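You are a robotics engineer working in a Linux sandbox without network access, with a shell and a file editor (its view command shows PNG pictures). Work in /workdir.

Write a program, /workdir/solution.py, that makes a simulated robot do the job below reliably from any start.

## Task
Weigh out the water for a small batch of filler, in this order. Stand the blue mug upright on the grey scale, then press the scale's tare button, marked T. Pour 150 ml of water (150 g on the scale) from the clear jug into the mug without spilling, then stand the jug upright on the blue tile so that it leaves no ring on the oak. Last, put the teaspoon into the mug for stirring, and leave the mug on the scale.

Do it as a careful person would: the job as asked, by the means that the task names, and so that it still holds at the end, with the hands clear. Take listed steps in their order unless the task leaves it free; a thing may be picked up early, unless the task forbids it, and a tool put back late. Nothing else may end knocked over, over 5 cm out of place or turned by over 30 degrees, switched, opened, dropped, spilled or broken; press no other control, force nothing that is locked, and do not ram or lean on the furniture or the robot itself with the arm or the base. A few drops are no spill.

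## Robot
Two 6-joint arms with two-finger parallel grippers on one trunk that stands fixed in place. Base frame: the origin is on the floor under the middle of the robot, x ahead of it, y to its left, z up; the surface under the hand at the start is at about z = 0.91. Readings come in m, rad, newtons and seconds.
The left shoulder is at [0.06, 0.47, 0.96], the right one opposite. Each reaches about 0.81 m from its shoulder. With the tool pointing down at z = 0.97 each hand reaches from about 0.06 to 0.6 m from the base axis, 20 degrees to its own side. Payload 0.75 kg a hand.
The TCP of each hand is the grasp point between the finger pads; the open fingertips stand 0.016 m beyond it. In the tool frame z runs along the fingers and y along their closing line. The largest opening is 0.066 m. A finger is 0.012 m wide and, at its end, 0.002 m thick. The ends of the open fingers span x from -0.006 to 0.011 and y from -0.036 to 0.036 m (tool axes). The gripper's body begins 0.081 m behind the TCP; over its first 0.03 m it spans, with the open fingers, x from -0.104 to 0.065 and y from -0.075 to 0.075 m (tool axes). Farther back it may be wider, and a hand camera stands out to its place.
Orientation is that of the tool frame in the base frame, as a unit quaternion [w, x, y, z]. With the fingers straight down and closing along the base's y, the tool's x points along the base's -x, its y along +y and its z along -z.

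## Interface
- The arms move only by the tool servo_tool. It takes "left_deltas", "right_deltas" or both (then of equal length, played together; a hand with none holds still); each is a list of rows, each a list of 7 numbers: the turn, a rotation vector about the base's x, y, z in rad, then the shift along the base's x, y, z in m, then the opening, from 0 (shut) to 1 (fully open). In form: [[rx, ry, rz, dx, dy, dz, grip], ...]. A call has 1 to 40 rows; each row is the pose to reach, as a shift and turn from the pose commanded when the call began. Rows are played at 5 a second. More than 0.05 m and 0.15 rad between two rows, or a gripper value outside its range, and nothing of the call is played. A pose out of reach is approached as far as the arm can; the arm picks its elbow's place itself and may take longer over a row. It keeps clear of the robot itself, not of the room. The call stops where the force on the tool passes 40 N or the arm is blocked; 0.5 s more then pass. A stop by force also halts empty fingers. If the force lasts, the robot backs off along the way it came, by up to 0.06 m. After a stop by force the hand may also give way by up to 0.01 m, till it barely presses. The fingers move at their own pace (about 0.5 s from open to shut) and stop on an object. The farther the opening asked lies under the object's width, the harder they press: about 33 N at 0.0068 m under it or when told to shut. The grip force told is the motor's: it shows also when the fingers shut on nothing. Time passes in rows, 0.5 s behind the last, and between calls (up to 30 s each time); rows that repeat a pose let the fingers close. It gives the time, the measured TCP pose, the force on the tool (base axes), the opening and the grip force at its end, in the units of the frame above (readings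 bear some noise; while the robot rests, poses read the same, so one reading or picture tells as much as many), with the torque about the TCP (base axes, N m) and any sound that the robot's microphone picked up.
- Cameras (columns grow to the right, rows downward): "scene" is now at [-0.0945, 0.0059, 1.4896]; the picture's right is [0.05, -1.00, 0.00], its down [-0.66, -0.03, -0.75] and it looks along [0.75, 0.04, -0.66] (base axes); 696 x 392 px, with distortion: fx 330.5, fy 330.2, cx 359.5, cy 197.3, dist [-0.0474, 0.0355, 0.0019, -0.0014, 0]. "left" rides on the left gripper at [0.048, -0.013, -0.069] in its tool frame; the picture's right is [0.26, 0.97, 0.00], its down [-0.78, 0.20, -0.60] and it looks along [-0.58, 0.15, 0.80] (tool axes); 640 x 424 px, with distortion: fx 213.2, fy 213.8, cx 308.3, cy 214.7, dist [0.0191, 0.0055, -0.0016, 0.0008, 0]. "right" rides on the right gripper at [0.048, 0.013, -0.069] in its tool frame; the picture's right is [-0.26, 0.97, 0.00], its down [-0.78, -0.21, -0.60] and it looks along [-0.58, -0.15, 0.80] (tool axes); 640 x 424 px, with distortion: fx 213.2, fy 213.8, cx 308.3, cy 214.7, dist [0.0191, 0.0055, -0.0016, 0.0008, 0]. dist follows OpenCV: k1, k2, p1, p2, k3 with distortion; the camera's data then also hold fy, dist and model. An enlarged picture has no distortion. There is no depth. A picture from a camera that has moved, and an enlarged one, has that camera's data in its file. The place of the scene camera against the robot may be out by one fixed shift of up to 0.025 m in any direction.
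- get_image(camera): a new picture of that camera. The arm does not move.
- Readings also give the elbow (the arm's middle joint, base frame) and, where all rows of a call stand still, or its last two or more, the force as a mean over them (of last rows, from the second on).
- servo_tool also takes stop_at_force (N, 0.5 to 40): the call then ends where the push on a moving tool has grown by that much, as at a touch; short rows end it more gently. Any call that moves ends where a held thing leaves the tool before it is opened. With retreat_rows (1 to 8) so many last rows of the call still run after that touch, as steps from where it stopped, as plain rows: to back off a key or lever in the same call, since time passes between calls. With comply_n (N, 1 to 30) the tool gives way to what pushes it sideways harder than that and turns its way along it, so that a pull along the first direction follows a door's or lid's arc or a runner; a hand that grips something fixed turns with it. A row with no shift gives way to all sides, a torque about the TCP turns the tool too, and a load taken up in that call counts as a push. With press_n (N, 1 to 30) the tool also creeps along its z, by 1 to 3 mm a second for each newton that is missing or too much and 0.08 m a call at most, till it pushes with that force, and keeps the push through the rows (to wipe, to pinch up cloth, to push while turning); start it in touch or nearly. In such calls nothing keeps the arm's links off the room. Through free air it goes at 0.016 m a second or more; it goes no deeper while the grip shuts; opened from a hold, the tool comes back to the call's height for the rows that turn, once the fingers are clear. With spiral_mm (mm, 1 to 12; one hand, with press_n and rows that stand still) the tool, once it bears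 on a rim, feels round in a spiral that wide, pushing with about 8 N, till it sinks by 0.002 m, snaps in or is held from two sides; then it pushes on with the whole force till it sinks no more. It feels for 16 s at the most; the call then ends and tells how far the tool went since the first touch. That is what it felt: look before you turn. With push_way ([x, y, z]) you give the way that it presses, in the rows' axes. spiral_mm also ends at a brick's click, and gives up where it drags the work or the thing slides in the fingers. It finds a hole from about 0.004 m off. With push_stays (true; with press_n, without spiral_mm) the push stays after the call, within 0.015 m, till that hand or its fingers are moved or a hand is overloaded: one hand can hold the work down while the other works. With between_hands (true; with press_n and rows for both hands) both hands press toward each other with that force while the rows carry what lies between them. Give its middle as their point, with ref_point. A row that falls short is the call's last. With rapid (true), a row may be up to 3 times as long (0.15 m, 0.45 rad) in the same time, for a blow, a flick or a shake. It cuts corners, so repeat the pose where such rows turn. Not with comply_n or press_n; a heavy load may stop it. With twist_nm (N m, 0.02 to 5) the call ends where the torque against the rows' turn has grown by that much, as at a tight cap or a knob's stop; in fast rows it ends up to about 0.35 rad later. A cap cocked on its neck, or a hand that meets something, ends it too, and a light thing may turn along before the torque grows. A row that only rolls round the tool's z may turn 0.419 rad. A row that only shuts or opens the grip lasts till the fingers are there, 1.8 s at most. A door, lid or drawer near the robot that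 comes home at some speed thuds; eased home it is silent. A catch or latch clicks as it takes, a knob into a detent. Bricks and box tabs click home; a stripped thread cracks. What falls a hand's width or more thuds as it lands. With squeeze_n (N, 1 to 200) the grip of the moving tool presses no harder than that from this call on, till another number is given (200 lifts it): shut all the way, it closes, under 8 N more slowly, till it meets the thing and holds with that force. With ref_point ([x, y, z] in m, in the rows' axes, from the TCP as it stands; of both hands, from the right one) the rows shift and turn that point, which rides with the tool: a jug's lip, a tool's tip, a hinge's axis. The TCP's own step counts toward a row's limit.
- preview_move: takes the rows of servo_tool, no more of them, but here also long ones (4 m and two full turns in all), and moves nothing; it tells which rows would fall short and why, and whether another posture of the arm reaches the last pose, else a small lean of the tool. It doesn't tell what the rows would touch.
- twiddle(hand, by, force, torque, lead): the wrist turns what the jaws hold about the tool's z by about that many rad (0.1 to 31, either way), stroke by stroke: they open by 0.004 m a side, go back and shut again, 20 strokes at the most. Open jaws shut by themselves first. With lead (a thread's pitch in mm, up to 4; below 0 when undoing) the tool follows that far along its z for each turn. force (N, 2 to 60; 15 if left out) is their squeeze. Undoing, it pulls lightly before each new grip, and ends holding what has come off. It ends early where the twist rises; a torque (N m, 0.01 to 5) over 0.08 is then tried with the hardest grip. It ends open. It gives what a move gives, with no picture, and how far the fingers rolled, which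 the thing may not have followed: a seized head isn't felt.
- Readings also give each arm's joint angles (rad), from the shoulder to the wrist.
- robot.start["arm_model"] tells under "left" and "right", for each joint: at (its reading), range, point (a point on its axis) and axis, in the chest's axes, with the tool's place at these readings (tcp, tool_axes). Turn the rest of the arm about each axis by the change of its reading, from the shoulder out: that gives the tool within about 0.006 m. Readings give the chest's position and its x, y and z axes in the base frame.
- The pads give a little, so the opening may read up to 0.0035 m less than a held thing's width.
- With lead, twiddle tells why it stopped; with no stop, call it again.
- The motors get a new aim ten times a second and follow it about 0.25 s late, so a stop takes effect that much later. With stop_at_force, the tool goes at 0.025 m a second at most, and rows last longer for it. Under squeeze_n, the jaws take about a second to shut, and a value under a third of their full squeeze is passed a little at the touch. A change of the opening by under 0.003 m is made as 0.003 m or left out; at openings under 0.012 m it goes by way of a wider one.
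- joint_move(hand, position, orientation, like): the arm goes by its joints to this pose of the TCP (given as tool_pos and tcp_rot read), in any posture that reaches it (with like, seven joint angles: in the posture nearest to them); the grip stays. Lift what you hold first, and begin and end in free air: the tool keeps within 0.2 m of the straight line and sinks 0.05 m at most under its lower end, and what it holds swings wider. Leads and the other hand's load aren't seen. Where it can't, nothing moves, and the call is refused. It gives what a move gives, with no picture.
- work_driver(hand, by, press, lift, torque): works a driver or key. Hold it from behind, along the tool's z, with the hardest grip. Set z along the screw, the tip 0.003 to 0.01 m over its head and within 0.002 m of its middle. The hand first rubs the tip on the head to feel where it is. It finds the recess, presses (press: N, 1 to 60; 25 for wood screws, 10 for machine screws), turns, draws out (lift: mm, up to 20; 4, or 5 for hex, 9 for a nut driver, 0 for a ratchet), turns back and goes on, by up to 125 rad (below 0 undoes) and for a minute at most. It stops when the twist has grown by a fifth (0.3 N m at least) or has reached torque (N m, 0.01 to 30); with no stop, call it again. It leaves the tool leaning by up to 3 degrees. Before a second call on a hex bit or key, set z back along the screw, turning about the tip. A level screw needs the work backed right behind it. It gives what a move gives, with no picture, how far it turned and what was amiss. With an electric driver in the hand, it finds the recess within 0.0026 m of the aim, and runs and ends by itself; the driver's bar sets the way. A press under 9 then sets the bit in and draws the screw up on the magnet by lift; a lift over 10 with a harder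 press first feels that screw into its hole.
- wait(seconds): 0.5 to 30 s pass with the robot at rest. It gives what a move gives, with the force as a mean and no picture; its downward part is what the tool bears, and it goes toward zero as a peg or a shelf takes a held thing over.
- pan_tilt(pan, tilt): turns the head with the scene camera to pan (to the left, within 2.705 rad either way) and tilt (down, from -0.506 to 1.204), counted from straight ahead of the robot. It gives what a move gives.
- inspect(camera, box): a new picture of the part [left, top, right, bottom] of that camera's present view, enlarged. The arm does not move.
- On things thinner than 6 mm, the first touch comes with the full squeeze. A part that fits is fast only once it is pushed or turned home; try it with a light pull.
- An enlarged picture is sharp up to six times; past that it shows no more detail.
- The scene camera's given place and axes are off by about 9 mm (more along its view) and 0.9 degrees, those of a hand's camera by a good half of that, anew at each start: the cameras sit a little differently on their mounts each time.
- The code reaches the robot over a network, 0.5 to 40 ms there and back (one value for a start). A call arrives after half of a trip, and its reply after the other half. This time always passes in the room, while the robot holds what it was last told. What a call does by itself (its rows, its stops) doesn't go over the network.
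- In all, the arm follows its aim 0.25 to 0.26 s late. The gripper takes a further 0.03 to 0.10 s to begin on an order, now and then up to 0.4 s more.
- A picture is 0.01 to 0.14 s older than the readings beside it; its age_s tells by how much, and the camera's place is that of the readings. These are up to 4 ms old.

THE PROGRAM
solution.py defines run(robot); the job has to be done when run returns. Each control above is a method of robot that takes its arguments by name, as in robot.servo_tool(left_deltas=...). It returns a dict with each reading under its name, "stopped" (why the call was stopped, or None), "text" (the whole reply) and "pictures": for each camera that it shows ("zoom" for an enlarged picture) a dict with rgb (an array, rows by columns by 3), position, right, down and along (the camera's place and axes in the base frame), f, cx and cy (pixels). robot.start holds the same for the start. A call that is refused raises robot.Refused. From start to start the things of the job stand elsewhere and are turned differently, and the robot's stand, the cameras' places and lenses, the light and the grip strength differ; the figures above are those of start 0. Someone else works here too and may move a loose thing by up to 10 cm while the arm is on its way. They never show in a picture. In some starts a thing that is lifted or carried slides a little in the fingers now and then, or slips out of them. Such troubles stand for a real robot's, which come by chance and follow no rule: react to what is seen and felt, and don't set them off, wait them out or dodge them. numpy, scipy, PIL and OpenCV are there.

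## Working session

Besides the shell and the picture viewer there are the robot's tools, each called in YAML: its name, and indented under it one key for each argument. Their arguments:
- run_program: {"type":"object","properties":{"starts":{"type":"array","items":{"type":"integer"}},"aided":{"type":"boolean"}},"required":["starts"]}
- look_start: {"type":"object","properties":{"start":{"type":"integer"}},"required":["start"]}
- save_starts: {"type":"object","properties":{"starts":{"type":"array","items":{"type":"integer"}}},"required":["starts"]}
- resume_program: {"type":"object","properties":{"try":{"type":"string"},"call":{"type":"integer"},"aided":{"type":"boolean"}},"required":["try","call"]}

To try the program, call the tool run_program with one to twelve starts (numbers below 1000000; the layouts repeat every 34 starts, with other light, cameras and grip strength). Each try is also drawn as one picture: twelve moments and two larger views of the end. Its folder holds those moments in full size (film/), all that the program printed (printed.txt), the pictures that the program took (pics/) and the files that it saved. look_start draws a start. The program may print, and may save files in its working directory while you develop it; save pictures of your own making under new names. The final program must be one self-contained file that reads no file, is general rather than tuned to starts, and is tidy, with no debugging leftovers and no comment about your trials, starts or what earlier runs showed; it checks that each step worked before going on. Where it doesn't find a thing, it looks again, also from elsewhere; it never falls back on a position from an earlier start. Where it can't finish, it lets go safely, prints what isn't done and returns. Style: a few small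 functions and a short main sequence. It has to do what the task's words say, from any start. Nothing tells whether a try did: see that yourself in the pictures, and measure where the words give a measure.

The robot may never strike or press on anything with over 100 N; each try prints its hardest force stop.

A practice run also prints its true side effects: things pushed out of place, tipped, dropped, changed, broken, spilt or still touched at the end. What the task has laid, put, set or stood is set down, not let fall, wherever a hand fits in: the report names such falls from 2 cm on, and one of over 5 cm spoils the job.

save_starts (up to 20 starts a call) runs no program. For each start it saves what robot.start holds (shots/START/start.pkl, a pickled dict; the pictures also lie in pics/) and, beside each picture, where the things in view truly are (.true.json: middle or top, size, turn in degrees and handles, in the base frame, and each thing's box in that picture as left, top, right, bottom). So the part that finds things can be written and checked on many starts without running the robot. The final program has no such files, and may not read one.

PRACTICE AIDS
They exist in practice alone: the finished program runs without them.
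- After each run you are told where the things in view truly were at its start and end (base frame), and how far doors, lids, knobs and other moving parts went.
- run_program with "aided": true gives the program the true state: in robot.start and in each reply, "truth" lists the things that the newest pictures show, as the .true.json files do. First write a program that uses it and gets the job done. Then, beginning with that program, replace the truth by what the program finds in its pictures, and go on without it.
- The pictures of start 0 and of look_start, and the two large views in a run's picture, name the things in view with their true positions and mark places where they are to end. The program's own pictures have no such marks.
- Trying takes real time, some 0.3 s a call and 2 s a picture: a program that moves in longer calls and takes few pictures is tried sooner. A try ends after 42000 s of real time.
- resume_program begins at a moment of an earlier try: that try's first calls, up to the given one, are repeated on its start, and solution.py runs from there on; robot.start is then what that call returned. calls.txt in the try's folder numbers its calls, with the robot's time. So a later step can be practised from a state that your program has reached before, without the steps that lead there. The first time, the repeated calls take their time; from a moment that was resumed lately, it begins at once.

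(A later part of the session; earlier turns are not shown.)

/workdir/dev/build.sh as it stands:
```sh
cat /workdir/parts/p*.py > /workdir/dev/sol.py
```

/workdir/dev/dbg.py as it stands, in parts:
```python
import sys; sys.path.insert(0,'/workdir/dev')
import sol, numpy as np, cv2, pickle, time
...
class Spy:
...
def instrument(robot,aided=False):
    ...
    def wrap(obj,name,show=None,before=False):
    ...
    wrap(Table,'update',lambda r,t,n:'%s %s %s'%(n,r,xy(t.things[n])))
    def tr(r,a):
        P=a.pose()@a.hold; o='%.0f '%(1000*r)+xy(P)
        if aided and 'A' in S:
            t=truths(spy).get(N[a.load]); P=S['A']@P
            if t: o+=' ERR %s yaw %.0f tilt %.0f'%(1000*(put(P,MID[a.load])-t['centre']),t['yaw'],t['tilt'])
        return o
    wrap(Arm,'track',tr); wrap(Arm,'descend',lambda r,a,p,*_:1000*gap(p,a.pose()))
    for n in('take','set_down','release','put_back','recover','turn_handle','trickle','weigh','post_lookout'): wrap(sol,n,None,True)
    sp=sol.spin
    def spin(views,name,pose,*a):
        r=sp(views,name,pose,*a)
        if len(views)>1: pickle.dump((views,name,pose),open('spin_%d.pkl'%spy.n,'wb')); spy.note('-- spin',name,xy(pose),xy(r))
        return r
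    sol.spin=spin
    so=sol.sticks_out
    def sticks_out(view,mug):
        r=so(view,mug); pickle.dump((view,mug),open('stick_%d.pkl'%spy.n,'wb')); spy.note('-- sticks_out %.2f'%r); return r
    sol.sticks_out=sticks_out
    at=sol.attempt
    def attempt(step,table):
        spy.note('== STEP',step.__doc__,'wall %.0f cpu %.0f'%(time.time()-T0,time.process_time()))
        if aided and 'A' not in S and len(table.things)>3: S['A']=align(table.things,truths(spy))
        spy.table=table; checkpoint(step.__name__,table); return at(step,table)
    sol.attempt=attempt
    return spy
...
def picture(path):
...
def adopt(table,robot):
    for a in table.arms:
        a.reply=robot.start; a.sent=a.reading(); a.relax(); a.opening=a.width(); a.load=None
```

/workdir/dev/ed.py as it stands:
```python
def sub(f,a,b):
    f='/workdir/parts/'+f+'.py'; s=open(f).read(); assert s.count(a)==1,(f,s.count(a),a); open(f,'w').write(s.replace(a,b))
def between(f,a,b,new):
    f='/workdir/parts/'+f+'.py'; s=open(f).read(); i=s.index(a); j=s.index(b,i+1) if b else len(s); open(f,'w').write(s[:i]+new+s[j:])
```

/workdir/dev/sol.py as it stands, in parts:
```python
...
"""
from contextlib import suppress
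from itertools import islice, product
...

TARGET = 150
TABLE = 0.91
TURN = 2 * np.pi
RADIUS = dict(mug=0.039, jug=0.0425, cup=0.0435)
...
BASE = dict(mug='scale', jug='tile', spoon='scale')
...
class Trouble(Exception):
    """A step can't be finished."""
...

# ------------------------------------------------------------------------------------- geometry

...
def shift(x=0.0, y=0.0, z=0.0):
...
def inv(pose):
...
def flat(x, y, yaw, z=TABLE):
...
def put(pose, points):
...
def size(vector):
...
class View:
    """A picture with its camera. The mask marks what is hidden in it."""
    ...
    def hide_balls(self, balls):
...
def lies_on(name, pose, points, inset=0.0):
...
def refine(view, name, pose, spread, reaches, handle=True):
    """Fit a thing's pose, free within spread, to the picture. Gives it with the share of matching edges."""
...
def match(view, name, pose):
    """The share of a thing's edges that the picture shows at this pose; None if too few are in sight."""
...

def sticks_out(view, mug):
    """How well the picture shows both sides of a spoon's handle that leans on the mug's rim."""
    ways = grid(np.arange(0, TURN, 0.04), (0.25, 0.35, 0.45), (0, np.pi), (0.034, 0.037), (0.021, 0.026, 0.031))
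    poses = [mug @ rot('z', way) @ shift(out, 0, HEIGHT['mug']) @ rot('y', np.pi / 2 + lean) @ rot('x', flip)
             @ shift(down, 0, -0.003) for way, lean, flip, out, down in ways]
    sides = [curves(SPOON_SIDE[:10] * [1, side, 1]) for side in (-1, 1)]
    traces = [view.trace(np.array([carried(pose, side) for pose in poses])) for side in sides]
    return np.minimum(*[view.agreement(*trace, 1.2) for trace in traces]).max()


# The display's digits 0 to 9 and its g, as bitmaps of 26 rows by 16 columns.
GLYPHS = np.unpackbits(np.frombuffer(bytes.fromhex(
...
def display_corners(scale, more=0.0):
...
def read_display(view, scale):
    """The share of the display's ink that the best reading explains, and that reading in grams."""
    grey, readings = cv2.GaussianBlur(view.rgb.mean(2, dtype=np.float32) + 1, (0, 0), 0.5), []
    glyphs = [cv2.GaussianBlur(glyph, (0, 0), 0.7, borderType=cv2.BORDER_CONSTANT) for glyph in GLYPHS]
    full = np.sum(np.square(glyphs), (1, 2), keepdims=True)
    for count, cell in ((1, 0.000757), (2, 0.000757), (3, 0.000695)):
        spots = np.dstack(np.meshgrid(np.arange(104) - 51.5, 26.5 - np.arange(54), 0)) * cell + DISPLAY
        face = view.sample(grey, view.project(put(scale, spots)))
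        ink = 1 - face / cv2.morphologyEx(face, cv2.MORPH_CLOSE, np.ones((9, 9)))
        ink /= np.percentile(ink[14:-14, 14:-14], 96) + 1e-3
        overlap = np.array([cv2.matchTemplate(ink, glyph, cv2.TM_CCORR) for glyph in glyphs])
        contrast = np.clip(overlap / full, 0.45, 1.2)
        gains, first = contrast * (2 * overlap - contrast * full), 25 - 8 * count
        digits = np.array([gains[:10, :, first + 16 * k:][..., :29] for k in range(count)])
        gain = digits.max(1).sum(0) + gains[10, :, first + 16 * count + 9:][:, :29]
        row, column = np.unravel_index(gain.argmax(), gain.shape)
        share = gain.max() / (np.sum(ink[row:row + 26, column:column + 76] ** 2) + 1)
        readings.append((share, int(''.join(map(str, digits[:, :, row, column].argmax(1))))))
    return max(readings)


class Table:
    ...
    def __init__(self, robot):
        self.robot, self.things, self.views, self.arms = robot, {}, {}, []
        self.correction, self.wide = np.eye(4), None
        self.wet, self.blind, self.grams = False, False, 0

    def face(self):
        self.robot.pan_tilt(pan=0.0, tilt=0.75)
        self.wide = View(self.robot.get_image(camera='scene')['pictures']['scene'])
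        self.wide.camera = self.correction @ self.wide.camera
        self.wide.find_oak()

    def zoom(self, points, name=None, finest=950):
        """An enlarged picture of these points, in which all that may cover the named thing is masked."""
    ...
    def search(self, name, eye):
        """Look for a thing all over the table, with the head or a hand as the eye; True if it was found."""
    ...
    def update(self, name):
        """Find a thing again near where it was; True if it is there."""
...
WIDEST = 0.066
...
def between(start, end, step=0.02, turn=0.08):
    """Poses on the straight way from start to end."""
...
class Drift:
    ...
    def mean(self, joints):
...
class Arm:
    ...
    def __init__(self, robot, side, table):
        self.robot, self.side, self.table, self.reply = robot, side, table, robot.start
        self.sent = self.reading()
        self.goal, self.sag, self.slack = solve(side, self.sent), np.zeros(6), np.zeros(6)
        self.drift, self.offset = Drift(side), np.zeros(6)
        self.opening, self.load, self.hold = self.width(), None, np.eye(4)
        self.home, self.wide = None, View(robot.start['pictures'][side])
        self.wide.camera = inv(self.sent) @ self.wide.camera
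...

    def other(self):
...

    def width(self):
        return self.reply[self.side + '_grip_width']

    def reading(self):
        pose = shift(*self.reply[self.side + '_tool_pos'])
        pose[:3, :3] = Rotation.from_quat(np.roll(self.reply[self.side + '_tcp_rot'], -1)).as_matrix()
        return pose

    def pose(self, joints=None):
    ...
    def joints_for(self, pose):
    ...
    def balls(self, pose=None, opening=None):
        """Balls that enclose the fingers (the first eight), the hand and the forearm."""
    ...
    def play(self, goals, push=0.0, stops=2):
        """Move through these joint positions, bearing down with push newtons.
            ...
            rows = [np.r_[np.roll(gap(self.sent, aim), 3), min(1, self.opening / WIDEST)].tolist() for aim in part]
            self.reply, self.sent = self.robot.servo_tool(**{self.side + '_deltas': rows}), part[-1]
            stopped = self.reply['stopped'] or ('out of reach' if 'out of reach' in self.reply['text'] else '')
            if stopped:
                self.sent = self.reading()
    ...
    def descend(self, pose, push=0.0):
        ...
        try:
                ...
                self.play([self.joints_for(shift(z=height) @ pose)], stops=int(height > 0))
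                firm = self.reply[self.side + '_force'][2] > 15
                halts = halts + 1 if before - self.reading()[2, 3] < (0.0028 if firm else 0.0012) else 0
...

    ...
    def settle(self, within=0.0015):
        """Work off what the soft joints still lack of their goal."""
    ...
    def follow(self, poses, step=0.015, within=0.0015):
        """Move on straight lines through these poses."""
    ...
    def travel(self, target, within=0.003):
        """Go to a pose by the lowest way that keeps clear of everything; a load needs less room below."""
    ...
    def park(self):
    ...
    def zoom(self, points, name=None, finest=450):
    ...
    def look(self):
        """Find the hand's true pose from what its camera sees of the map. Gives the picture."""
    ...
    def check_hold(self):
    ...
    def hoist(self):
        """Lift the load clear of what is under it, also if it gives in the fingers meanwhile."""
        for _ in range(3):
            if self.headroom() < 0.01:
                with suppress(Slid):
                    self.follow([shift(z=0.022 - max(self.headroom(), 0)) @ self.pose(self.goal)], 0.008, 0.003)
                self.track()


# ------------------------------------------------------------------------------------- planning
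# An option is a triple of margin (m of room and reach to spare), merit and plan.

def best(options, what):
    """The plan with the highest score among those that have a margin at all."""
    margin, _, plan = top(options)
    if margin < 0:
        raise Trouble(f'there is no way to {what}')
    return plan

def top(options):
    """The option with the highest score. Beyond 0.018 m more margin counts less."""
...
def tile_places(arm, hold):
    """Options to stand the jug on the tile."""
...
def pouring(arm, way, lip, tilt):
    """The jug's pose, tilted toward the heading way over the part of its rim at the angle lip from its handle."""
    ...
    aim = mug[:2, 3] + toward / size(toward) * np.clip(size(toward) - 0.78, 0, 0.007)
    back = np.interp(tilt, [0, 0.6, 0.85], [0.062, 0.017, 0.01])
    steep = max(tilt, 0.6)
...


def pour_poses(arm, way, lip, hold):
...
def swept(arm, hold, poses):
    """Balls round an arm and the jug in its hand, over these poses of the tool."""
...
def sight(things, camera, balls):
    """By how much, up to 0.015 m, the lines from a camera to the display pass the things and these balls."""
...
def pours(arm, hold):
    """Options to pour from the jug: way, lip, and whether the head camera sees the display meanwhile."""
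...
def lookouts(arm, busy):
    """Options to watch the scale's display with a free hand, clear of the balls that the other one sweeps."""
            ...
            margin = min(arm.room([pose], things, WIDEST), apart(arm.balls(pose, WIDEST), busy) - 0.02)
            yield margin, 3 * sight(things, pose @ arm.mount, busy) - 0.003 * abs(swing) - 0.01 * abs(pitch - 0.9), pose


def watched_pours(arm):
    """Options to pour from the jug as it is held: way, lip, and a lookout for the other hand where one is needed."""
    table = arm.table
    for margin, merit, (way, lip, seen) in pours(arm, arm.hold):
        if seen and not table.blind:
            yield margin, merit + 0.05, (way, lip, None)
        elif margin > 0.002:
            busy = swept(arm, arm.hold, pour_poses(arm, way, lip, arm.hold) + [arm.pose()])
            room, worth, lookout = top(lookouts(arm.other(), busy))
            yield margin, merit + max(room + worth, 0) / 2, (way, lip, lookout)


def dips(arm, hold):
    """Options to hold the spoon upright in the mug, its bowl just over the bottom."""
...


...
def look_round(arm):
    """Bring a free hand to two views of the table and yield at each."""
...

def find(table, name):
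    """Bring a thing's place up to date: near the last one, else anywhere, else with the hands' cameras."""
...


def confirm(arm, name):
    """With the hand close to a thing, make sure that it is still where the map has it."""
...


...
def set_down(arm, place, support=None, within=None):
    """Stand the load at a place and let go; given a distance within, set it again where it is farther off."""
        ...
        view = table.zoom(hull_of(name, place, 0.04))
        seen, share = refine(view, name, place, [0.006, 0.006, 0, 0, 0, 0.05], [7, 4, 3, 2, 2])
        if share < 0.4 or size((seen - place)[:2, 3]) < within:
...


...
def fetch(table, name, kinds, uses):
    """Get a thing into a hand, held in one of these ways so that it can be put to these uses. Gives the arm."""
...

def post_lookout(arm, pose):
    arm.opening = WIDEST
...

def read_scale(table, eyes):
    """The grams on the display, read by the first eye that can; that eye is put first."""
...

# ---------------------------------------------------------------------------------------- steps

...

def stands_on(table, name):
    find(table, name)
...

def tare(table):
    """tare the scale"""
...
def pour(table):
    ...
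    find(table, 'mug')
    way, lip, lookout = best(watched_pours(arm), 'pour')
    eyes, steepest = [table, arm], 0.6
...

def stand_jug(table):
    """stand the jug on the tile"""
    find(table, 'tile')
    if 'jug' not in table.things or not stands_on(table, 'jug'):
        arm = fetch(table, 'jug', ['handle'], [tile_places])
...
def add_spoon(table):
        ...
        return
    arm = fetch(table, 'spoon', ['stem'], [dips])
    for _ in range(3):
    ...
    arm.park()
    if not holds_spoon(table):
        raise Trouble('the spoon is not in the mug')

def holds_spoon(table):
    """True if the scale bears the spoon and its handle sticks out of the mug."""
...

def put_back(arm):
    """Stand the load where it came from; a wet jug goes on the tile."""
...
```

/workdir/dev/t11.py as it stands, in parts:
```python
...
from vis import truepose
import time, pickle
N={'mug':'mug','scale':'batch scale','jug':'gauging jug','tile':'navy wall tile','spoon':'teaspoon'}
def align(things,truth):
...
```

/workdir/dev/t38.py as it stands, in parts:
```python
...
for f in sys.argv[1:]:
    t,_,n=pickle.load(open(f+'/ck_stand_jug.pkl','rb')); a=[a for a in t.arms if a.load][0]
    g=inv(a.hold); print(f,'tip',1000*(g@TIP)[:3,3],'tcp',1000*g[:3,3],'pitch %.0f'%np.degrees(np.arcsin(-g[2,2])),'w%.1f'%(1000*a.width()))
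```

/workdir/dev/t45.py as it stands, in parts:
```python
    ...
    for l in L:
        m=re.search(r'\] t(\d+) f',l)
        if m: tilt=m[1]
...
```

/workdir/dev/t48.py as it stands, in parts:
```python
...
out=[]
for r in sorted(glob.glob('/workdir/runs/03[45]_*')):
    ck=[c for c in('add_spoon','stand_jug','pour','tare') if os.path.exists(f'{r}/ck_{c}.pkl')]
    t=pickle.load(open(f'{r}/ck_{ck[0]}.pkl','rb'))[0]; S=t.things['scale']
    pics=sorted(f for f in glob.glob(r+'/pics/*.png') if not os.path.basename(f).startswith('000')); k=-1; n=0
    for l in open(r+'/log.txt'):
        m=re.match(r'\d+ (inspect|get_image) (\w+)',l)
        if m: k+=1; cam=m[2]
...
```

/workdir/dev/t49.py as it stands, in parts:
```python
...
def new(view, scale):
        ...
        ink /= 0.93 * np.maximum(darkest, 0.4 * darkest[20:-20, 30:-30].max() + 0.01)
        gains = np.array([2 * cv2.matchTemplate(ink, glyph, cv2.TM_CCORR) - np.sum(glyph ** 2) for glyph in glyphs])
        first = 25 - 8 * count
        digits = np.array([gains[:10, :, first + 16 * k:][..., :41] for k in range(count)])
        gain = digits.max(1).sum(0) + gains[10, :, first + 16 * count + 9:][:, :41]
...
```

```bash
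cd /workdir; awk '/== STEP stand the jug/,/== STEP put/' runs/034_start41/log.txt | grep -v "inspect\|get_image\|register \['" | cut -c1-125 | sed 's/servo_tool //' | sed -n 12,52p; echo; awk '/== STEP put/,0' runs/034_start37/log.txt | grep -v "inspect\|get_image\|register" | cut -c1-110 | sed 's/servo_tool //' | sed -n 22,62p
```

```text
298 t248.9 l n3 p[ 483.7  175.  1116.8] F[15.4 -8.9  2.7] w4.7 H[-5  5 34] t4 f1036
299 t250.1 l n3 p[ 495.9  217.4 1117.4] F[13.4 -6.6  0.3] w4.7 H[-4  5 34] t4 f1037
300 t251.3 l n3 p[ 509.6  259.3 1117.3] F[ 5.7 -3.8 -3.5] w4.7 H[-4  6 33] t3 f1036
301 t252.4 l n3 p[ 521.6  301.6 1122.9] F[-14.5   0.3  -8.8] w4.7 H[-3  6 33] t4 f1041
302 t253.5 l n3 p[ 537.   310.6 1088. ] F[2.6 0.7 5.5] w4.7 H[-1  8 33] t4 f1006
303 t254.6 l n3 p[ 553.7  302.9 1036. ] F[3.4 0.7 5.4] w4.7 H[ 0  8 32] t4 f953
304 t255.3 l n1 p[ 557.6  301.1 1018.5] F[4.  1.2 5.2] w4.7 H[ 1  8 33] t3 f935
305 t256.1 l n1 p[ 560.7  301.3 1019.5] F[-14.4   2.7  -2.8] w4.7 H[ 1  9 32] t4 f935
   -- register  n117 [  0.7  -0.5  -0.8  -3.9  -0.7 -16.5]
   -- match tile 0.89
   -- match tile 0.7
   -- register  n115 [ 0.6  0.2 -0.8 -1.7  1.3 -3.6]
   -- track 4 (599 276 940 y135 t0) ERR [ 0.9  1.1 -1. ] yaw 135 tilt 4
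311 t259.0 l n2 p[ 560.6  298.7 1010.5] F[3.6 1.5 3.6] w4.7 H[ 1  9 32] t4 f926
312 t259.7 l n1 p[ 560.3  299.1 1008.5] F[11.  -0.1 -3.4] w4.7 H[ 0 10 32] t4 f925
313 t260.4 l n1 p[ 560.5  299.9 1008.6] F[ 2.  -1.6 -8.1] w4.7 H[ 0  9 33] t4 f925
314 t261.1 l n1 p[ 561.2  300.1 1010.6] F[ -1.   -1.  -10.9] w4.7 H[ 1  9 32] t4 f927
315 t261.9 l n1 p[ 561.6  299.7 1007.9] F[ 1.1 -0.8  3.4] w4.7 H[ 1  9 33] t5 f923
316 t262.6 l n1 p[ 561.5  299.6 1003.5] F[ 2.3 -0.3  4.9] w4.7 H[ 2  9 33] t5 f919
317 t263.3 l n1 p[561.9 299.5 999.1] F[ 2.1 -0.2  4.3] w4.7 H[ 2  9 32] t4 f914
318 t264.0 l n1 p[561.9 299.7 998.5] F[2.7 0.9 6. ] w4.7 H[ 2  9 33] t5 f913
   -- descend [  1.3   0.    0.1  -5.3 -10.1   2.1]
320 t265.2 l n3 p[ 563.3  298.6 1011.9] F[ -1.3  -1.6 -11.1] w4.7 H[ 0  9 32] t5 f928
321 t266.3 l n3 p[ 561.   301.  1016.6] F[-15.    0.6  -4.8] w4.7 H[ 1  9 33] t5 f932
322 t267.0 l n1 p[ 559.6  301.3 1015.7] F[-15.2  -0.5  -3.1] w4.7 H[ 2  9 32] t5 f931
323 t267.7 l n1 p[ 558.4  302.5 1011.6] F[-1.5 -1.3  2.1] w4.7 H[ 2  8 33] t5 f927
324 t268.4 l n1 p[ 558.6  303.  1004.8] F[2.2 0.3 4.9] w4.7 H[ 1  9 33] t5 f920
325 t269.2 l n1 p[ 559.4  302.7 1001.6] F[ 3.1 -0.2  5.4] w4.7 H[ 2  8 33] t5 f917
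326 t269.9 l n1 p[559.2 303.  998.6] F[ 3.1 -0.4  5.9] w4.7 H[ 2  8 33] t5 f913
327 t270.8 l n1 p[560.2 302.9 998.3] F[1.7 1.7 7. ] w4.7 H[ 2  8 33] t5 f913
   -- descend [ 1.5  0.8 -0.5 -5.7 -3.5 -2.8]
329 t272.0 l n3 p[ 560.3  302.4 1008.8] F[ -0.7  -2.4 -11.5] w4.7 H[ 1  8 33] t4 f925
330 t273.1 l n3 p[ 559.3  304.6 1012.9] F[-16.1   0.5  -5. ] w4.7 H[ 1  8 33] t5 f928
331 t273.8 l n1 p[ 558.2  300.6 1013.2] F[4.1 1.5 4.5] w4.7 H[ 2  8 33] t5 f928
332 t274.5 l n1 p[ 559.5  304.1 1011.3] F[ 0.6 -0.4  3.3] w4.7 H[ 1  9 33] t5 f927
333 t275.2 l n1 p[ 558.8  302.  1010.1] F[13.2 -0.1 -0.1] w4.7 H[ 1  8 33] t5 f925
334 t276.0 l n1 p[ 558.2  301.9 1008.6] F[ 7.9  0.3 -4.2] w4.7 H[ 1  8 32] t5 f924
335 t276.7 l n1 p[ 559.8  301.2 1011.9] F[-2.5  0.6 -7.9] w4.7 H[ 1  8 32] t5 f927
336 t277.4 l n1 p[ 559.1  300.4 1005.9] F[2.3 1.3 4.7] w4.7 H[ 2  8 33] t5 f921
337 t278.1 l n1 p[ 559.4  300.8 1001.8] F[3.8 0.5 4.8] w4.7 H[ 2  8 32] t5 f916
338 t278.9 l n1 p[559.5 300.7 999.1] F[3.1 2.  4.9] w4.7 H[ 2  8 33] t5 f914

366 t319.7 r n1 p[326.1 -65.4 965.1] F[ -7.2 -13.1  -2.7] w30.0
367 t320.5 r n1 p[325.8 -65.2 964. ] F[-8.3 -9.8 -1.1] w30.0
368 t321.3 r n1 p[327.5 -66.  963.2] F[-5.1 -5.   1.5] w30.0
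   -- match spoon 0.15
   -- match spoon 0.0
   >> recover
371 t323.0 l n3 p[ 290.8  526.1 1188.1] F[ -1.8  -2.  -10.2] w35.5
   >> release
372 t323.7 r n1 p[329.  -66.6 963.1] F[-3.3 -5.1 -2.4] w30.0
373 t325.8 r n8 p[ 326.5  -63.3 1036.6] F[-11.9 -21.5 -10.6] w30.0
374 t334.4 r n40 p[ 337.7 -484.5 1189.3] F[10.4  0.6 11.3] w30.0
375 t336.1 r n6 p[ 304.4 -513.3 1195.1] F[ 8.8 -0.4  6.6] w30.0
   -- match scale 0.75
   -- locate scale (581 4 910 y-90 t0) 0.74
   -- update scale True (581 4 910 y-90 t0)
   -- match tile 0.9
   -- locate tile (687 251 910 y84 t0) 0.90
   -- update tile True (687 251 910 y84 t0)
   -- match cup 0.87
   -- locate cup (780 -98 910 y174 t0) 0.85
   -- update cup True (780 -98 910 y174 t0)
   -- match spoon 0.0
   -- locate spoon (409 -58 910 y-62 t0) 0.22
   -- update spoon False (344 -87 910 y-54 t0)
   -- locate spoon (427 -48 910 y-72 t0) 0.67
   -- locate spoon (741 353 910 y-160 t0) 0.38
   -- locate spoon (257 -392 910 y-100 t0) 0.23
   -- search spoon (427 -48 910 y-72 t0)
   -- match mug 0.58
   -- locate mug (601 3 928 y-119 t0) 0.57
   -- update mug True (601 3 928 y-119 t0)
   -- match jug 0.66
   -- locate jug (687 249 918 y137 t0) 0.66
   -- update jug True (687 249 918 y136 t0)
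   -- match mug 0.59
   -- locate mug (601 3 928 y-119 t0) 0.56
   -- update mug True (601 3 928 y-119 t0)
   -- sticks_out 0.26
   >> weigh
   -- read_display 0.96 149
   -- match spoon 0.69
```

```bash
cd /workdir; python - <<'E'
import numpy as np
D={'35':(.721,.16,142,.739,.156,-83),'36':(.611,.314,164,.629,.314,-140),'37':(.663,.265,135,.682,.252,-96),'38':(.699,.354,169,.719,.349,-38),'39':(.639,.34,165,.66,.335,-172),'40':(.522,.278,145,.543,.265,-170),'41':(.587,.276,160,.603,.272,38),'42':(.657,.288,141,.673,.277,-18),
'b37':(.664,.266,136,.682,.252,-96),'b38':(.701,.351,168,.719,.349,-38),'b39':(.639,.342,155,.66,.335,-172),'43':(.659,.335,168,.682,.332,-4),'44':(.554,.358,143,.577,.346,73),'48':(.592,.279,160,.611,.272,87),'49':(.627,.182,154,.642,.173,151),'50':(.586,.216,151,.607,.211,71),'72':(.704,.356,158,.719,.349,-38)}
for k,(x,y,a,X,Y,A) in D.items():
    a,A=np.radians([a,A]); d=np.array([x-.023*np.cos(a)-X,y-.023*np.sin(a)-Y])*1000
    print(k,'along %.1f across %.1f'%(d@[np.cos(A),np.sin(A)],d@[-np.sin(A),np.cos(A)]),end=' | ')
E
echo; awk '/== STEP stand the jug/,/== STEP put/' runs/034_start41/log.txt | grep -E "update jug|update tile|track|>>|descend" | cut -c1-110; grep -h "track" runs/03[45]_*/log.txt | grep ERR | awk '{t=$8; gsub(/[t)]/,"",t); if ($NF<12 && t<12) print t-$NF}' | sort -n | uniq -c | tr '\n' ' '
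```

```text
35 along 10.1 across -1.1 | 36 along 0.9 across 7.5 | 37 along 3.5 across -2.4 | 38 along 1.7 across 2.1 | 39 along -1.1 across 1.1 | 40 along 2.2 across -0.2 | 41 along 2.0 across -6.5 | 42 along 2.9 across -2.7 | b37 along 2.1 across -1.2 | b38 along 5.3 across 0.6 | b39 along 0.5 across 2.7 | 43 along -0.4 across -1.8 | 44 along -3.1 across 3.9 | 48 along -0.7 across -2.7 | 49 along -5.5 across -1.8 | 50 along -6.1 across -1.2 | 72 along 6.0 across 2.6 | 
   -- update tile True (599 276 910 y38 t0)
   >> set_down tile
   -- track 4 (599 276 940 y135 t0) ERR [ 0.9  1.1 -1. ] yaw 135 tilt 4
   -- descend [  1.3   0.    0.1  -5.3 -10.1   2.1]
   -- descend [ 1.5  0.8 -0.5 -5.7 -3.5 -2.8]
   -- descend [  0.8  -2.3  -0.4 -10.8  -6.7   3.5]
   >> release
   -- update jug True (602 266 918 y137 t0)
   >> recover
   -- update tile True (600 276 910 y38 t0)
   -- update jug True (602 266 918 y138 t0)
   -- update tile True (600 276 910 y38 t0)
   -- update jug True (602 266 918 y137 t0)
   -- update jug True (602 266 918 y137 t0)
   >> take jug
   -- track 3 (603 265 945 y137 t1) ERR [1.5 1.9 1.2] yaw 138 tilt 1
   >> set_down tile
   -- track 10 (597 277 933 y160 t4) ERR [ 2.3  2.6 -2.3] yaw 162 tilt 0
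   -- descend [ -0.5  -0.7  -1.2  -4.6 -15.7  -4.1]
   >> release
   -- update jug True (608 275 918 y161 t0)
      1 -4       1 -3       6 -2      17 -1      24 0       6 1 
```

```bash
cd /workdir; python - <<'E'
import sys; sys.path.insert(0,'dev')
from ed import *
between('p3',"        overlap = np.array","        digits =",'''        gains = np.array([2 * cv2.matchTemplate(ink, glyph, cv2.TM_CCORR) - np.sum(glyph ** 2) for glyph in glyphs])
        first = 25 - 8 * count
''')
sub('p3',"    full = np.sum(np.square(glyphs), (1, 2), keepdims=True)\n","")
E
sh dev/build.sh; cat > dev/t51.py <<'E'
import sys,glob,re,os; sys.path.insert(0,'/workdir/dev')
import dbg,pickle
from sol import *
for r in sorted(glob.glob('/workdir/runs/03[45]_*'))+sorted(glob.glob('/workdir/runs/028_*')):
    if not os.path.exists(r+'/ck_stand_jug.pkl'): continue
    t=pickle.load(open(r+'/ck_stand_jug.pkl','rb'))[0]; T=t.things['tile']
    pics=sorted(f for f in glob.glob(r+'/pics/*.png') if not os.path.basename(f).startswith('000')); k=-1; on=0; last=None; fin=None; P=None; n=0; tt='?'
    for l in open(r+'/log.txt'):
        if re.match(r'\d+ (inspect|get_image)',l): k+=1
        if '== STEP stand the jug' in l: on=1
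        m=re.search(r'\] t(\d+) f',l)
        if on==1 and m: tt=m[1]
        if on==1 and '-- descend' in l: last=k+1; n+=1
        if on==1 and '>> release' in l: on=2
        m=re.search(r'update jug True \((\S+) (\S+) (\S+) y(\S+)',l)
        if on==2 and m: fin=flat(int(m[1])/1e3,int(m[2])/1e3,np.radians(int(m[4])),.918); break
    if fin is None: continue
    v=View(dbg.picture(pics[last]),950); v.camera=t.correction@v.camera
    a=[a for a in t.arms if a.load]
    if not a: continue
    a=a[0]; v.hide_balls(a.balls(fin@inv(a.hold),0.006))
    f=put(inv(T),fin[:3,3]); P=fin.copy(); P[:2,3]=put(T,[f[0],0,0])[:2]; o=''
    for sp in(0,.04,.1):
        s,sh=refine(v,'jug',P,[.006,.006,0,sp,sp,.05],[7,4,3,2,2]); o+='  | %5.1f t%.0f %.2f'%(1000*put(inv(T),s[:3,3])[1],np.degrees(np.arccos(min(1,s[2,2]))),sh)
    print(r[-11:],n,'tilt',tt,'final %5.1f'%(1000*f[1]),o)
E
python dev/t51.py
```

```text
034_start35 3 tilt 5 final  -2.9   |  -3.0 t0 0.66  |  -1.6 t2 0.76  |  -1.5 t2 0.75
034_start36 3 tilt 4 final  -6.1   |  -6.3 t0 0.83  |  -6.4 t0 0.85  |  -6.5 t0 0.80
034_start37 2 tilt 2 final  -1.2   |  -0.6 t0 0.59  |  -0.6 t0 0.63  |  -0.4 t1 0.64
034_start38 2 tilt 2 final  -3.4   |   1.0 t0 0.50  |   0.4 t0 0.55  |  -0.5 t1 0.49
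034_start39 2 tilt 2 final   1.8   |  -1.2 t0 0.46  |  -0.7 t1 0.54  |  -0.5 t1 0.63
034_start40 1 tilt 1 final   0.0   |   0.4 t0 0.66  |  -0.8 t1 0.66  |  -0.8 t1 0.66
034_start41 3 tilt 6 final  -9.5   |  -8.1 t0 0.80  |  -8.5 t0 0.82  |  -8.4 t0 0.85
034_start42 1 tilt 3 final  -0.7   |   0.2 t0 0.46  |  -0.8 t2 0.65  |  -0.8 t3 0.73
035_start37 3 tilt 1 final  -1.0   |  -1.3 t0 0.62  |  -0.3 t1 0.73  |  -0.3 t1 0.73
035_start38 2 tilt 4 final  -2.2   |   1.7 t0 0.49  |  -1.5 t3 0.51  |  -1.7 t3 0.53
035_start39 1 tilt 1 final  -1.0   |  -0.7 t0 0.62  |  -1.4 t1 0.66  |  -1.5 t1 0.65
035_start43 1 tilt 1 final  -1.2   |  -2.0 t0 0.56  |  -1.6 t1 0.54  |  -1.5 t1 0.55
035_start44 1 tilt 1 final   1.2   |   1.0 t0 0.68  |   1.6 t1 0.72  |   1.6 t1 0.72
035_start48 1 tilt 2 final  -4.1   |  -1.0 t0 0.49  |   2.8 t2 0.51  |   3.0 t2 0.55
035_start49 3 tilt 3 final  -3.3   |  -3.3 t0 0.76  |  -2.8 t1 0.81  |  -2.9 t1 0.82
035_start50 2 tilt 3 final  -4.4   |  -1.0 t0 0.49  |  -3.0 t2 0.63  |  -3.0 t2 0.62
035_start72 1 tilt 4 final  -3.5   |   0.8 t0 0.49  |  -4.2 t3 0.51  |  -5.5 t4 0.56
/028_start1 1 tilt ? final  -1.5   |  -2.1 t0 0.58  |  -1.6 t1 0.62  |  -1.5 t1 0.62
028_start14 2 tilt ? final  -6.2   |   0.1 t0 0.48  |  -1.2 t2 0.58  |  -1.3 t2 0.57
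028_start15 3 tilt ? final   2.9   |   2.9 t0 0.69  |   3.0 t0 0.71  |   3.1 t1 0.69
028_start16 2 tilt ? final  -1.4   |   1.0 t0 0.57  |  -2.1 t2 0.68  |  -2.2 t2 0.68
028_start17 3 tilt ? final   3.2   |   5.2 t0 0.48  |   6.2 t2 0.64  |   6.2 t2 0.62
028_start18 3 tilt ? final  -4.6   |  -4.2 t0 0.80  |  -3.7 t1 0.77  |  -3.7 t1 0.79
028_start19 1 tilt ? final   2.9   |   0.3 t0 0.59  |   0.4 t0 0.59  |   0.5 t0 0.58
```

```bash
cd /workdir; python - <<'E'
import sys; sys.path.insert(0,'dev')
from ed import *
sub('p1','from contextlib import suppress','import time\nfrom contextlib import suppress')
between('p3','def sticks_out','# The display','')
sub('p3','''        self.correction, self.wide = np.eye(4), None
        self.wet, self.blind, self.grams = False, False, 0
''','''        self.correction, self.wide, self.reply = np.eye(4), None, robot.start
        self.wet, self.grams, self.blind_spots = False, 0, []
''')
sub('p3','''    def face(self):''','''    def blind(self, camera):
        """How often the display could not be read from about there."""
        return sum(size(spot - camera[:3, 3]) < 0.09 for spot in self.blind_spots)

    def face(self):''')
sub('p5','self.robot, self.side, self.table, self.reply = robot, side, table, robot.start','self.robot, self.side, self.table = robot, side, table')
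sub('p5','''    def width(self):
        return self.reply[self.side + '_grip_width']
''','''    def read(self, name):
        return self.table.reply[f'{self.side}_{name}']

    def width(self):
        return self.read('grip_width')
''')
sub('p5',"shift(*self.reply[self.side + '_tool_pos'])","shift(*self.read('tool_pos'))")
sub('p5',"np.roll(self.reply[self.side + '_tcp_rot'], -1)","np.roll(self.read('tcp_rot'), -1)")
sub('p5','''            self.reply, self.sent = self.robot.servo_tool(**{self.side + '_deltas': rows}), part[-1]
            stopped = self.reply['stopped'] or ('out of reach' if 'out of reach' in self.reply['text'] else '')
''','''            reply = self.table.reply = self.robot.servo_tool(**{self.side + '_deltas': rows})
            self.sent, stopped = part[-1], reply['stopped'] or ('out of reach' if 'out of reach' in reply['text'] else '')
''')
sub('p5',"self.reply[self.side + '_force'][2]","self.read('force')[2]")
sub('p6','[0.062, 0.017, 0.01])','[0.062, 0.017, 0.003])')
sub('p6','''            yield margin, 3 * sight(things, pose @ arm.mount, busy) - 0.003 * abs(swing) - 0.01 * abs(pitch - 0.9), pose
''','''            merit = 3 * sight(things, pose @ arm.mount, busy) - 0.02 * arm.table.blind(pose @ arm.mount)
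            yield margin, merit - 0.003 * abs(swing) - 0.01 * abs(pitch - 0.9), pose
''')
between('p6','def watched_pours','def dips','''def watched_pours(arm):
    """Options to pour from the jug as it is held: way, lip and, if the other hand must watch, what it has to avoid."""
    table = arm.table
    for margin, merit, (way, lip, seen) in pours(arm, arm.hold):
        if seen and not table.blind(table.wide.camera):
            yield margin, merit + 0.05, (way, lip, None)
        elif margin > 0.002:
            busy = swept(arm, arm.hold, pour_poses(arm, way, lip, arm.hold) + [arm.pose()])
            room, worth, _ = top(lookouts(arm.other(), busy))
            yield margin, merit + max(room + worth, 0) / 2, (way, lip, busy if room > 0 else None)


''')
between('p7','def find(','def confirm','''def seek(table, name):
    """Look for a thing near its last place, else anywhere, else with the hands' cameras; True if it was found."""
    if name in table.things and table.update(name) or table.search(name, table):
        return True
    for arm in table.arms:
        if not arm.load:
            found = any(table.search(name, arm) for _ in look_round(arm))
            arm.park()
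            if found:
                return True
    return False


def find(table, name):
    if not seek(table, name):
        raise Trouble(f'the {name} was not found')


''')
sub('p7','[0.006, 0.006, 0, 0, 0, 0.05]','[0.006, 0.006, 0, 0.04, 0.04, 0.05]')
between('p7','def post_lookout','# ------------------------------------------------------------------------------------- '[:10]+'-'*78+'---- steps'[:0],'@@@\n\n\n') if False else None
s=open('parts/p7.py').read(); i=s.index('def post_lookout'); j=s.index('# ---',i)
s=s[:i]+'''def read_scale(table, eyes, clearness=0.78):
    """The grams on the display, read by the first eye that can; that eye is put first."""
    scale, cameras = table.things['scale'], []
    for eye in list(eyes):
        view = eye.zoom(display_corners(scale, 0.016), finest=2500)
        share, grams = read_display(view, scale)
        if share > clearness and grams > table.grams - 8:
            eyes.sort(key=lambda other: other is not eye)
            return grams
        cameras.append(view.camera[:3, 3])
    table.blind_spots += cameras
    raise Trouble("the scale can't be read")


def watch(arm, busy):
    """Bring a free hand to where its camera sees the display well, clear of these balls. Gives the reading."""
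    arm.opening = WIDEST
    for clearness in (0.88, 0.86, 0.83, 0.78):
        arm.travel(best(lookouts(arm, busy), 'see the display'), 0.02)
        arm.look()
        with suppress(Trouble):
            return read_scale(arm.table, [arm], clearness)
    raise Trouble("the scale can't be read")


def weigh(table):
    """Read the scale while both hands are free and parked, by a hand's camera if the head can't."""
    with suppress(Trouble):
        return read_scale(table, [table])
    arm = max(table.arms, key=lambda arm: sum(top(lookouts(arm, arm.other().balls()))[:2]))
    grams = watch(arm, arm.other().balls())
    arm.park()
    return grams


def time_to_target(flow):
    """From pairs of time and grams, the seconds left until the jug has to be tipped back."""
    times, grams = np.array(flow[-4:]).T
    rate = max(np.polyfit(times, grams, 1)[0] if len(flow) > 1 else 0, 11)
    return (TARGET - np.mean(grams + rate * (times[-1] - times))) / rate - AFTERFLOW


def stream(arm, pose_at, tilt, eyes):
    """Tilt the jug on steadily and tip it back just in time. Gives the steepest tilt.

    The flow is kept brisk to the end, since a slow one runs down the outside of the jug.
    """
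    table, before, flow, left = arm.table, arm.table.grams, [], np.inf
    try:
        while left > 0.75:
            tilt += np.clip((TARGET - before) / 600, 0.013, 0.026)
            if tilt > 1.6:
                raise Trouble('the jug has run dry')
            arm.play([arm.joints_for(pose_at(tilt))])
            if not flow:
                arm.settle(0.005)
            table.grams = read_scale(table, eyes)
            if table.grams > before + 1:
                flow.append((table.reply['time'], table.grams))
                left = time_to_target(flow)
        time.sleep(max(left, 0))
    finally:
        if arm.load:
            arm.play([arm.joints_for(pose_at(tilt - back)) for back in (0.11, 0.2)])
    return tilt


'''+s[j:]
open('parts/p7.py','w').write(s)
sub('p1','TARGET = 150\n','TARGET = 150\nAFTERFLOW = 0.3\n')
between('p7','def stands_on','def tare','''def stands_on(table, name, inset=0.029):
    """True if a vessel's middle lies over its base, at least this far from the edge."""
    find(table, name)
    return lies_on(BASE[name], table.things[BASE[name]], table.things[name][:3, 3], inset)


''')
between('p7','    way, lip, lookout = best','def stand_jug','''    way, lip, busy = best(watched_pours(arm), 'pour')
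    eyes, steepest = [table, arm], 0.6

    def pose_at(tilt):
        return pouring(arm, way, lip, tilt) @ inv(arm.hold)

    if busy is not None:
        watch(arm.other(), busy)
        eyes.insert(0, arm.other())
    arm.travel(pose_at(0))
    confirm(arm, 'mug')
    arm.check_hold()
    try:
        arm.follow([pose_at(tilt) for tilt in (0.2, 0.4, 0.55)], 0.012)
        table.grams, table.wet = read_scale(table, eyes), True
        while table.grams < TARGET - 5:
            arm.check_hold()
            arm.follow([pose_at(max(steepest - 0.12, 0.6))], 0.012, 0.003)
            steepest = stream(arm, pose_at, max(steepest - 0.1, 0.6), eyes)
            table.reply = table.robot.wait(seconds=1.5)
            table.grams = read_scale(table, eyes)
    finally:
        if arm.load:
            tilt = np.arccos(min((arm.pose() @ arm.hold)[2, 2], 1))
            arm.follow([pose_at(tilt * k) for k in (0.8, 0.6, 0.4, 0.2, 0)], within=0.01)
    if busy is not None:
        arm.other().park()


''')
between('p7',"    if 'jug' not in table.things or not stands_on","    arm = fetch(table, 'spoon'",'''    for _ in range(3):
        if 'jug' in table.things and stands_on(table, 'jug', 0.0325):
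            return
        arm = fetch(table, 'jug', ['handle'], [tile_places])
        set_down(arm, best(tile_places(arm, arm.hold), 'reach the tile'), 'tile', 0.0025)
        arm.park()
    if not stands_on(table, 'jug'):
        raise Trouble('the jug is not on the tile')


def add_spoon(table):
    """put the teaspoon into the mug"""
    find(table, 'mug')
    if 'spoon' not in table.things and bears_spoon(table) and not seek(table, 'spoon'):
        return
''')
between('p7',"    if not holds_spoon(table):\n        raise","def put_back",'''    if not (bears_spoon(table) and stands_on(table, 'mug')):
        raise Trouble('the spoon is not in the mug')


def bears_spoon(table):
    return weigh(table) > table.grams + 12


''')
s=open('dev/dbg.py').read()
s=s.replace("'trickle','weigh','post_lookout'","'stream','weigh','watch'")
i=s.index("    so=sol.sticks_out"); j=s.index("    at=sol.attempt"); s=s[:i]+"    wrap(sol,'time_to_target',lambda r,f:'%.2f'%r)\n"+s[j:]
s=s.replace("a.reply=robot.start;","table.reply=robot.start;")
open('dev/dbg.py','w').write(s)
E
sh dev/build.sh; python -m pyflakes dev/sol.py 2>&1 | head; grep -n "reply" dev/sol.py dev/fake.py dev/t18.py; cd dev; time python t18.py 2>&1 | tail -25 | cut -c1-200
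```

```text
python3.13: No module named pyflakes
dev/sol.py:486:        self.correction, self.wide, self.reply = np.eye(4), None, robot.start
dev/sol.py:783:        return self.table.reply[f'{self.side}_{name}']
dev/sol.py:848:            reply = self.table.reply = self.robot.servo_tool(**{self.side + '_deltas': rows})
dev/sol.py:849:            self.sent, stopped = part[-1], reply['stopped'] or ('out of reach' if 'out of reach' in reply['text'] else '')
dev/sol.py:1443:                flow.append((table.reply['time'], table.grams))
dev/sol.py:1529:            table.reply = table.robot.wait(seconds=1.5)
 1 | mug  0 turn 15 p43 -> 34 r p34h | tare 27 r p67 | jug 13 l p26h FAIL 1s
 0 | mug 35 r p43h | tare 12 l p45 | jug 27 l p43h FAIL 1s
 3 | mug 30 r p43h | tare 35 r p60 | jug  4 turn 35 p83 -> 28 l p43h FAIL 3s
 2 | mug  0 turn 35 p69 -> 31 r p34h | tare 35 l p74 | jug 34 l p43h FAIL 4s
 4 | mug  0 turn 32 p60 -> 35 r p43h | tare 14 r p37 | jug 21 l p34h FAIL 2s
 5 | mug 35 r p43h | tare 35 r p60 | jug  0 turn 22 p69 -> 31 l p43h FAIL 2s
 7 | mug 23 r p52 | tare 35 r p60 | jug 34 l p43h FAIL 2s
 6 | mug  7 turn 35 p83 -> 35 r p43h | tare 34 l p74 | jug  0 turn 35 p83 -> 34 l p43h FAIL 6s
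 8 | mug  0 turn 35 p69 -> 33 r p34h | tare 23 r p60 | jug  0 turn 35 p69 -> 32 l p34h FAIL 4s
10 | mug 35 r p43h | tare 35 r p67 | jug 34 l p43h FAIL 2s
 9 | mug  0 turn 24 p60 -> 35 r p34h | tare 35 l p74 | jug 34 l p43h FAIL 2s
11 | mug 35 r p43h | tare 35 l p45 | jug 21 l p43h FAIL 1s
12 | mug 35 r p43h | tare 35 l p52 | jug 33 l p34h FAIL 1s
13 | mug 12 r p60 | tare 35 r p60 | jug  0 turn 25 p69 -> 30 l p34h FAIL 2s
14 | mug 35 r p43h | tare 35 r p52 | jug 34 l p43h FAIL 2s
16 | mug 31 r p52 | tare 35 r p60 | jug 26 l p43h FAIL 2s
17 | mug  3 turn 29 p60 -> 28 r p43h | tare 35 r p67 | jug 12 l p34h FAIL 2s
15 | mug 35 r p69 | tare 32 r p67 | jug  0 turn 35 p83 -> 34 l p43h FAIL 4s
18 | mug 29 r p34h | tare 12 r p37 | jug 34 l p43h FAIL 1s
19 | mug 22 r p69 | tare 35 r p74 | jug  0 turn 35 p69 -> 35 l p26h FAIL 3s
real	0m25.027s
user	0m47.156s
sys	0m0.107s
```

```bash
cd /workdir/dev; cat t18.py | cut -c1-220
```

```text
import sys; sys.path.insert(0,'/workdir/dev')
from sol import *
import sol, time, pickle
from lay import layout
class Dummy(Arm):
    def __init__(s,side,table):
        s.side,s.table=side,table; s.drift,s.offset=Drift(side),np.zeros(6); s.load=None; s.hold=np.eye(4)
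class Tb: pass
def pit(P): return np.degrees(np.arcsin(-P[2,2]))
def one(s):
    t=Tb(); t.things=T=layout(s); T['cup']=flat(T['scale'][0,3]+0.19,T['scale'][1,3]-0.09,0); t.arms=A=L,R=Dummy('left',t),Dummy('right',t); t0=time.time(); out='%2d'%s
    t.wide=Tb(); t.wide.camera=shift(-.09,0,1.49)
    for a in A: a.mount=shift(.048,0,-.069)
    def fetch(name,kinds,uses):
        nonlocal out
        m,_,p=top(grips(A,name,kinds,uses)); out+=' | %s %2.0f'%(name,1000*max(m,0))
        if m<0.01 and name in HANDLE:
            arm=min(A,key=lambda a:size(T[name][:3,3]-SHOULDER[a.side])); pl=handy_places(arm,name); u=lambda a,h:islice((e for e in placings(a,name,h,pl,'table') if e[0]>.002),6)
            m,_,q=top(grips([arm],name,['rim','far rim'],[u])); out+=' turn %2.0f'%(1000*max(m,0))
            if q: out+=' p%2.0f'%pit(q[1]); T[name]=top(u(arm,inv(q[1])))[2]; m,_,p=top(grips(A,name,kinds,uses)); out+=' -> %2.0f'%(1000*max(m,0))
        if p: out+=' %s p%2.0f%s'%(p[0].side[0],pit(p[1]),'h' if p[2]==0.04 else '')
        return p[0],inv(p[1])
    try:
        a,h=fetch('mug',['rim','handle'],[scale_places]); T['mug']=top(scale_places(a,h))[2]
        m,_,p=top(presses(A,T)); out+=' | tare %2.0f %s p%2.0f'%(1000*m,p[0].side[0],pit(p[1]))
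        a,h=fetch('jug',['handle'],[pours,tile_places]); a.hold=h; pl=top(tile_places(a,h))[2]; start=T.pop('jug')@inv(h); a.pose=lambda:start; t.blind=False
        m,me,(way,lip,lo)=top(watched_pours(a)); out+=' lip %.1f %2.0f %2.0f %s'%(lip,1000*m,1000*me,'' if lo is None else 'LOOK'); T['jug']=pl
        a,h=fetch('spoon',['stem'],[dips]); out+=' p%2.0f'%pit(top(dips(a,h))[2])
    except TypeError: out+=' FAIL'
    print(out,'%.0fs'%(time.time()-t0),flush=True)
if __name__=='__main__':
    from multiprocessing import Pool
    Pool(2).map(one,range(20),1)
```

```bash
cd /workdir; ls; ls dev | head -100; wc -l parts/*.py dev/sol.py; cat dev/build.sh
```

```text
dev
parts
pics
runs
shots
solution.py
start0
Z3.pkl
__pycache__
build.sh
corr.pkl
dbg.py
displays.pkl
ed.py
exp_pour.py
fake.py
hand.py
kin.py
lay.py
lock
looks.pkl
m1.png
m2.png
maps.pkl
models.py
montage.py
sol.py
spoons.pkl
t1.py
t10.py
t11.py
t12.py
t13.py
t14.py
t15.py
t16.py
t17.py
t18.py
t19.py
t2.py
t20.py
t21.py
t22.py
t23.py
t24.py
t25.py
t26.py
t27.py
t28.py
t29.py
t3.py
t30.py
t31.py
t32.py
t33.py
t34.py
t35.py
t36.py
t37.py
t38.py
t4.py
t40.py
t41.py
t42.py
t43.py
t44.py
t45.py
t46.py
t47.py
t48.py
t49.py
t5.py
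t50.py
t51.py
t6.py
t7.py
t8.py
t9.py
test_full.py
test_pour.py
vis.py
which
   115 parts/p1.py
   218 parts/p2.py
   244 parts/p3.py
   173 parts/p4.py
   283 parts/p5.py
   213 parts/p6.py
   400 parts/p7.py
  1646 dev/sol.py
  3292 total
cat /workdir/parts/p*.py > /workdir/dev/sol.py
```

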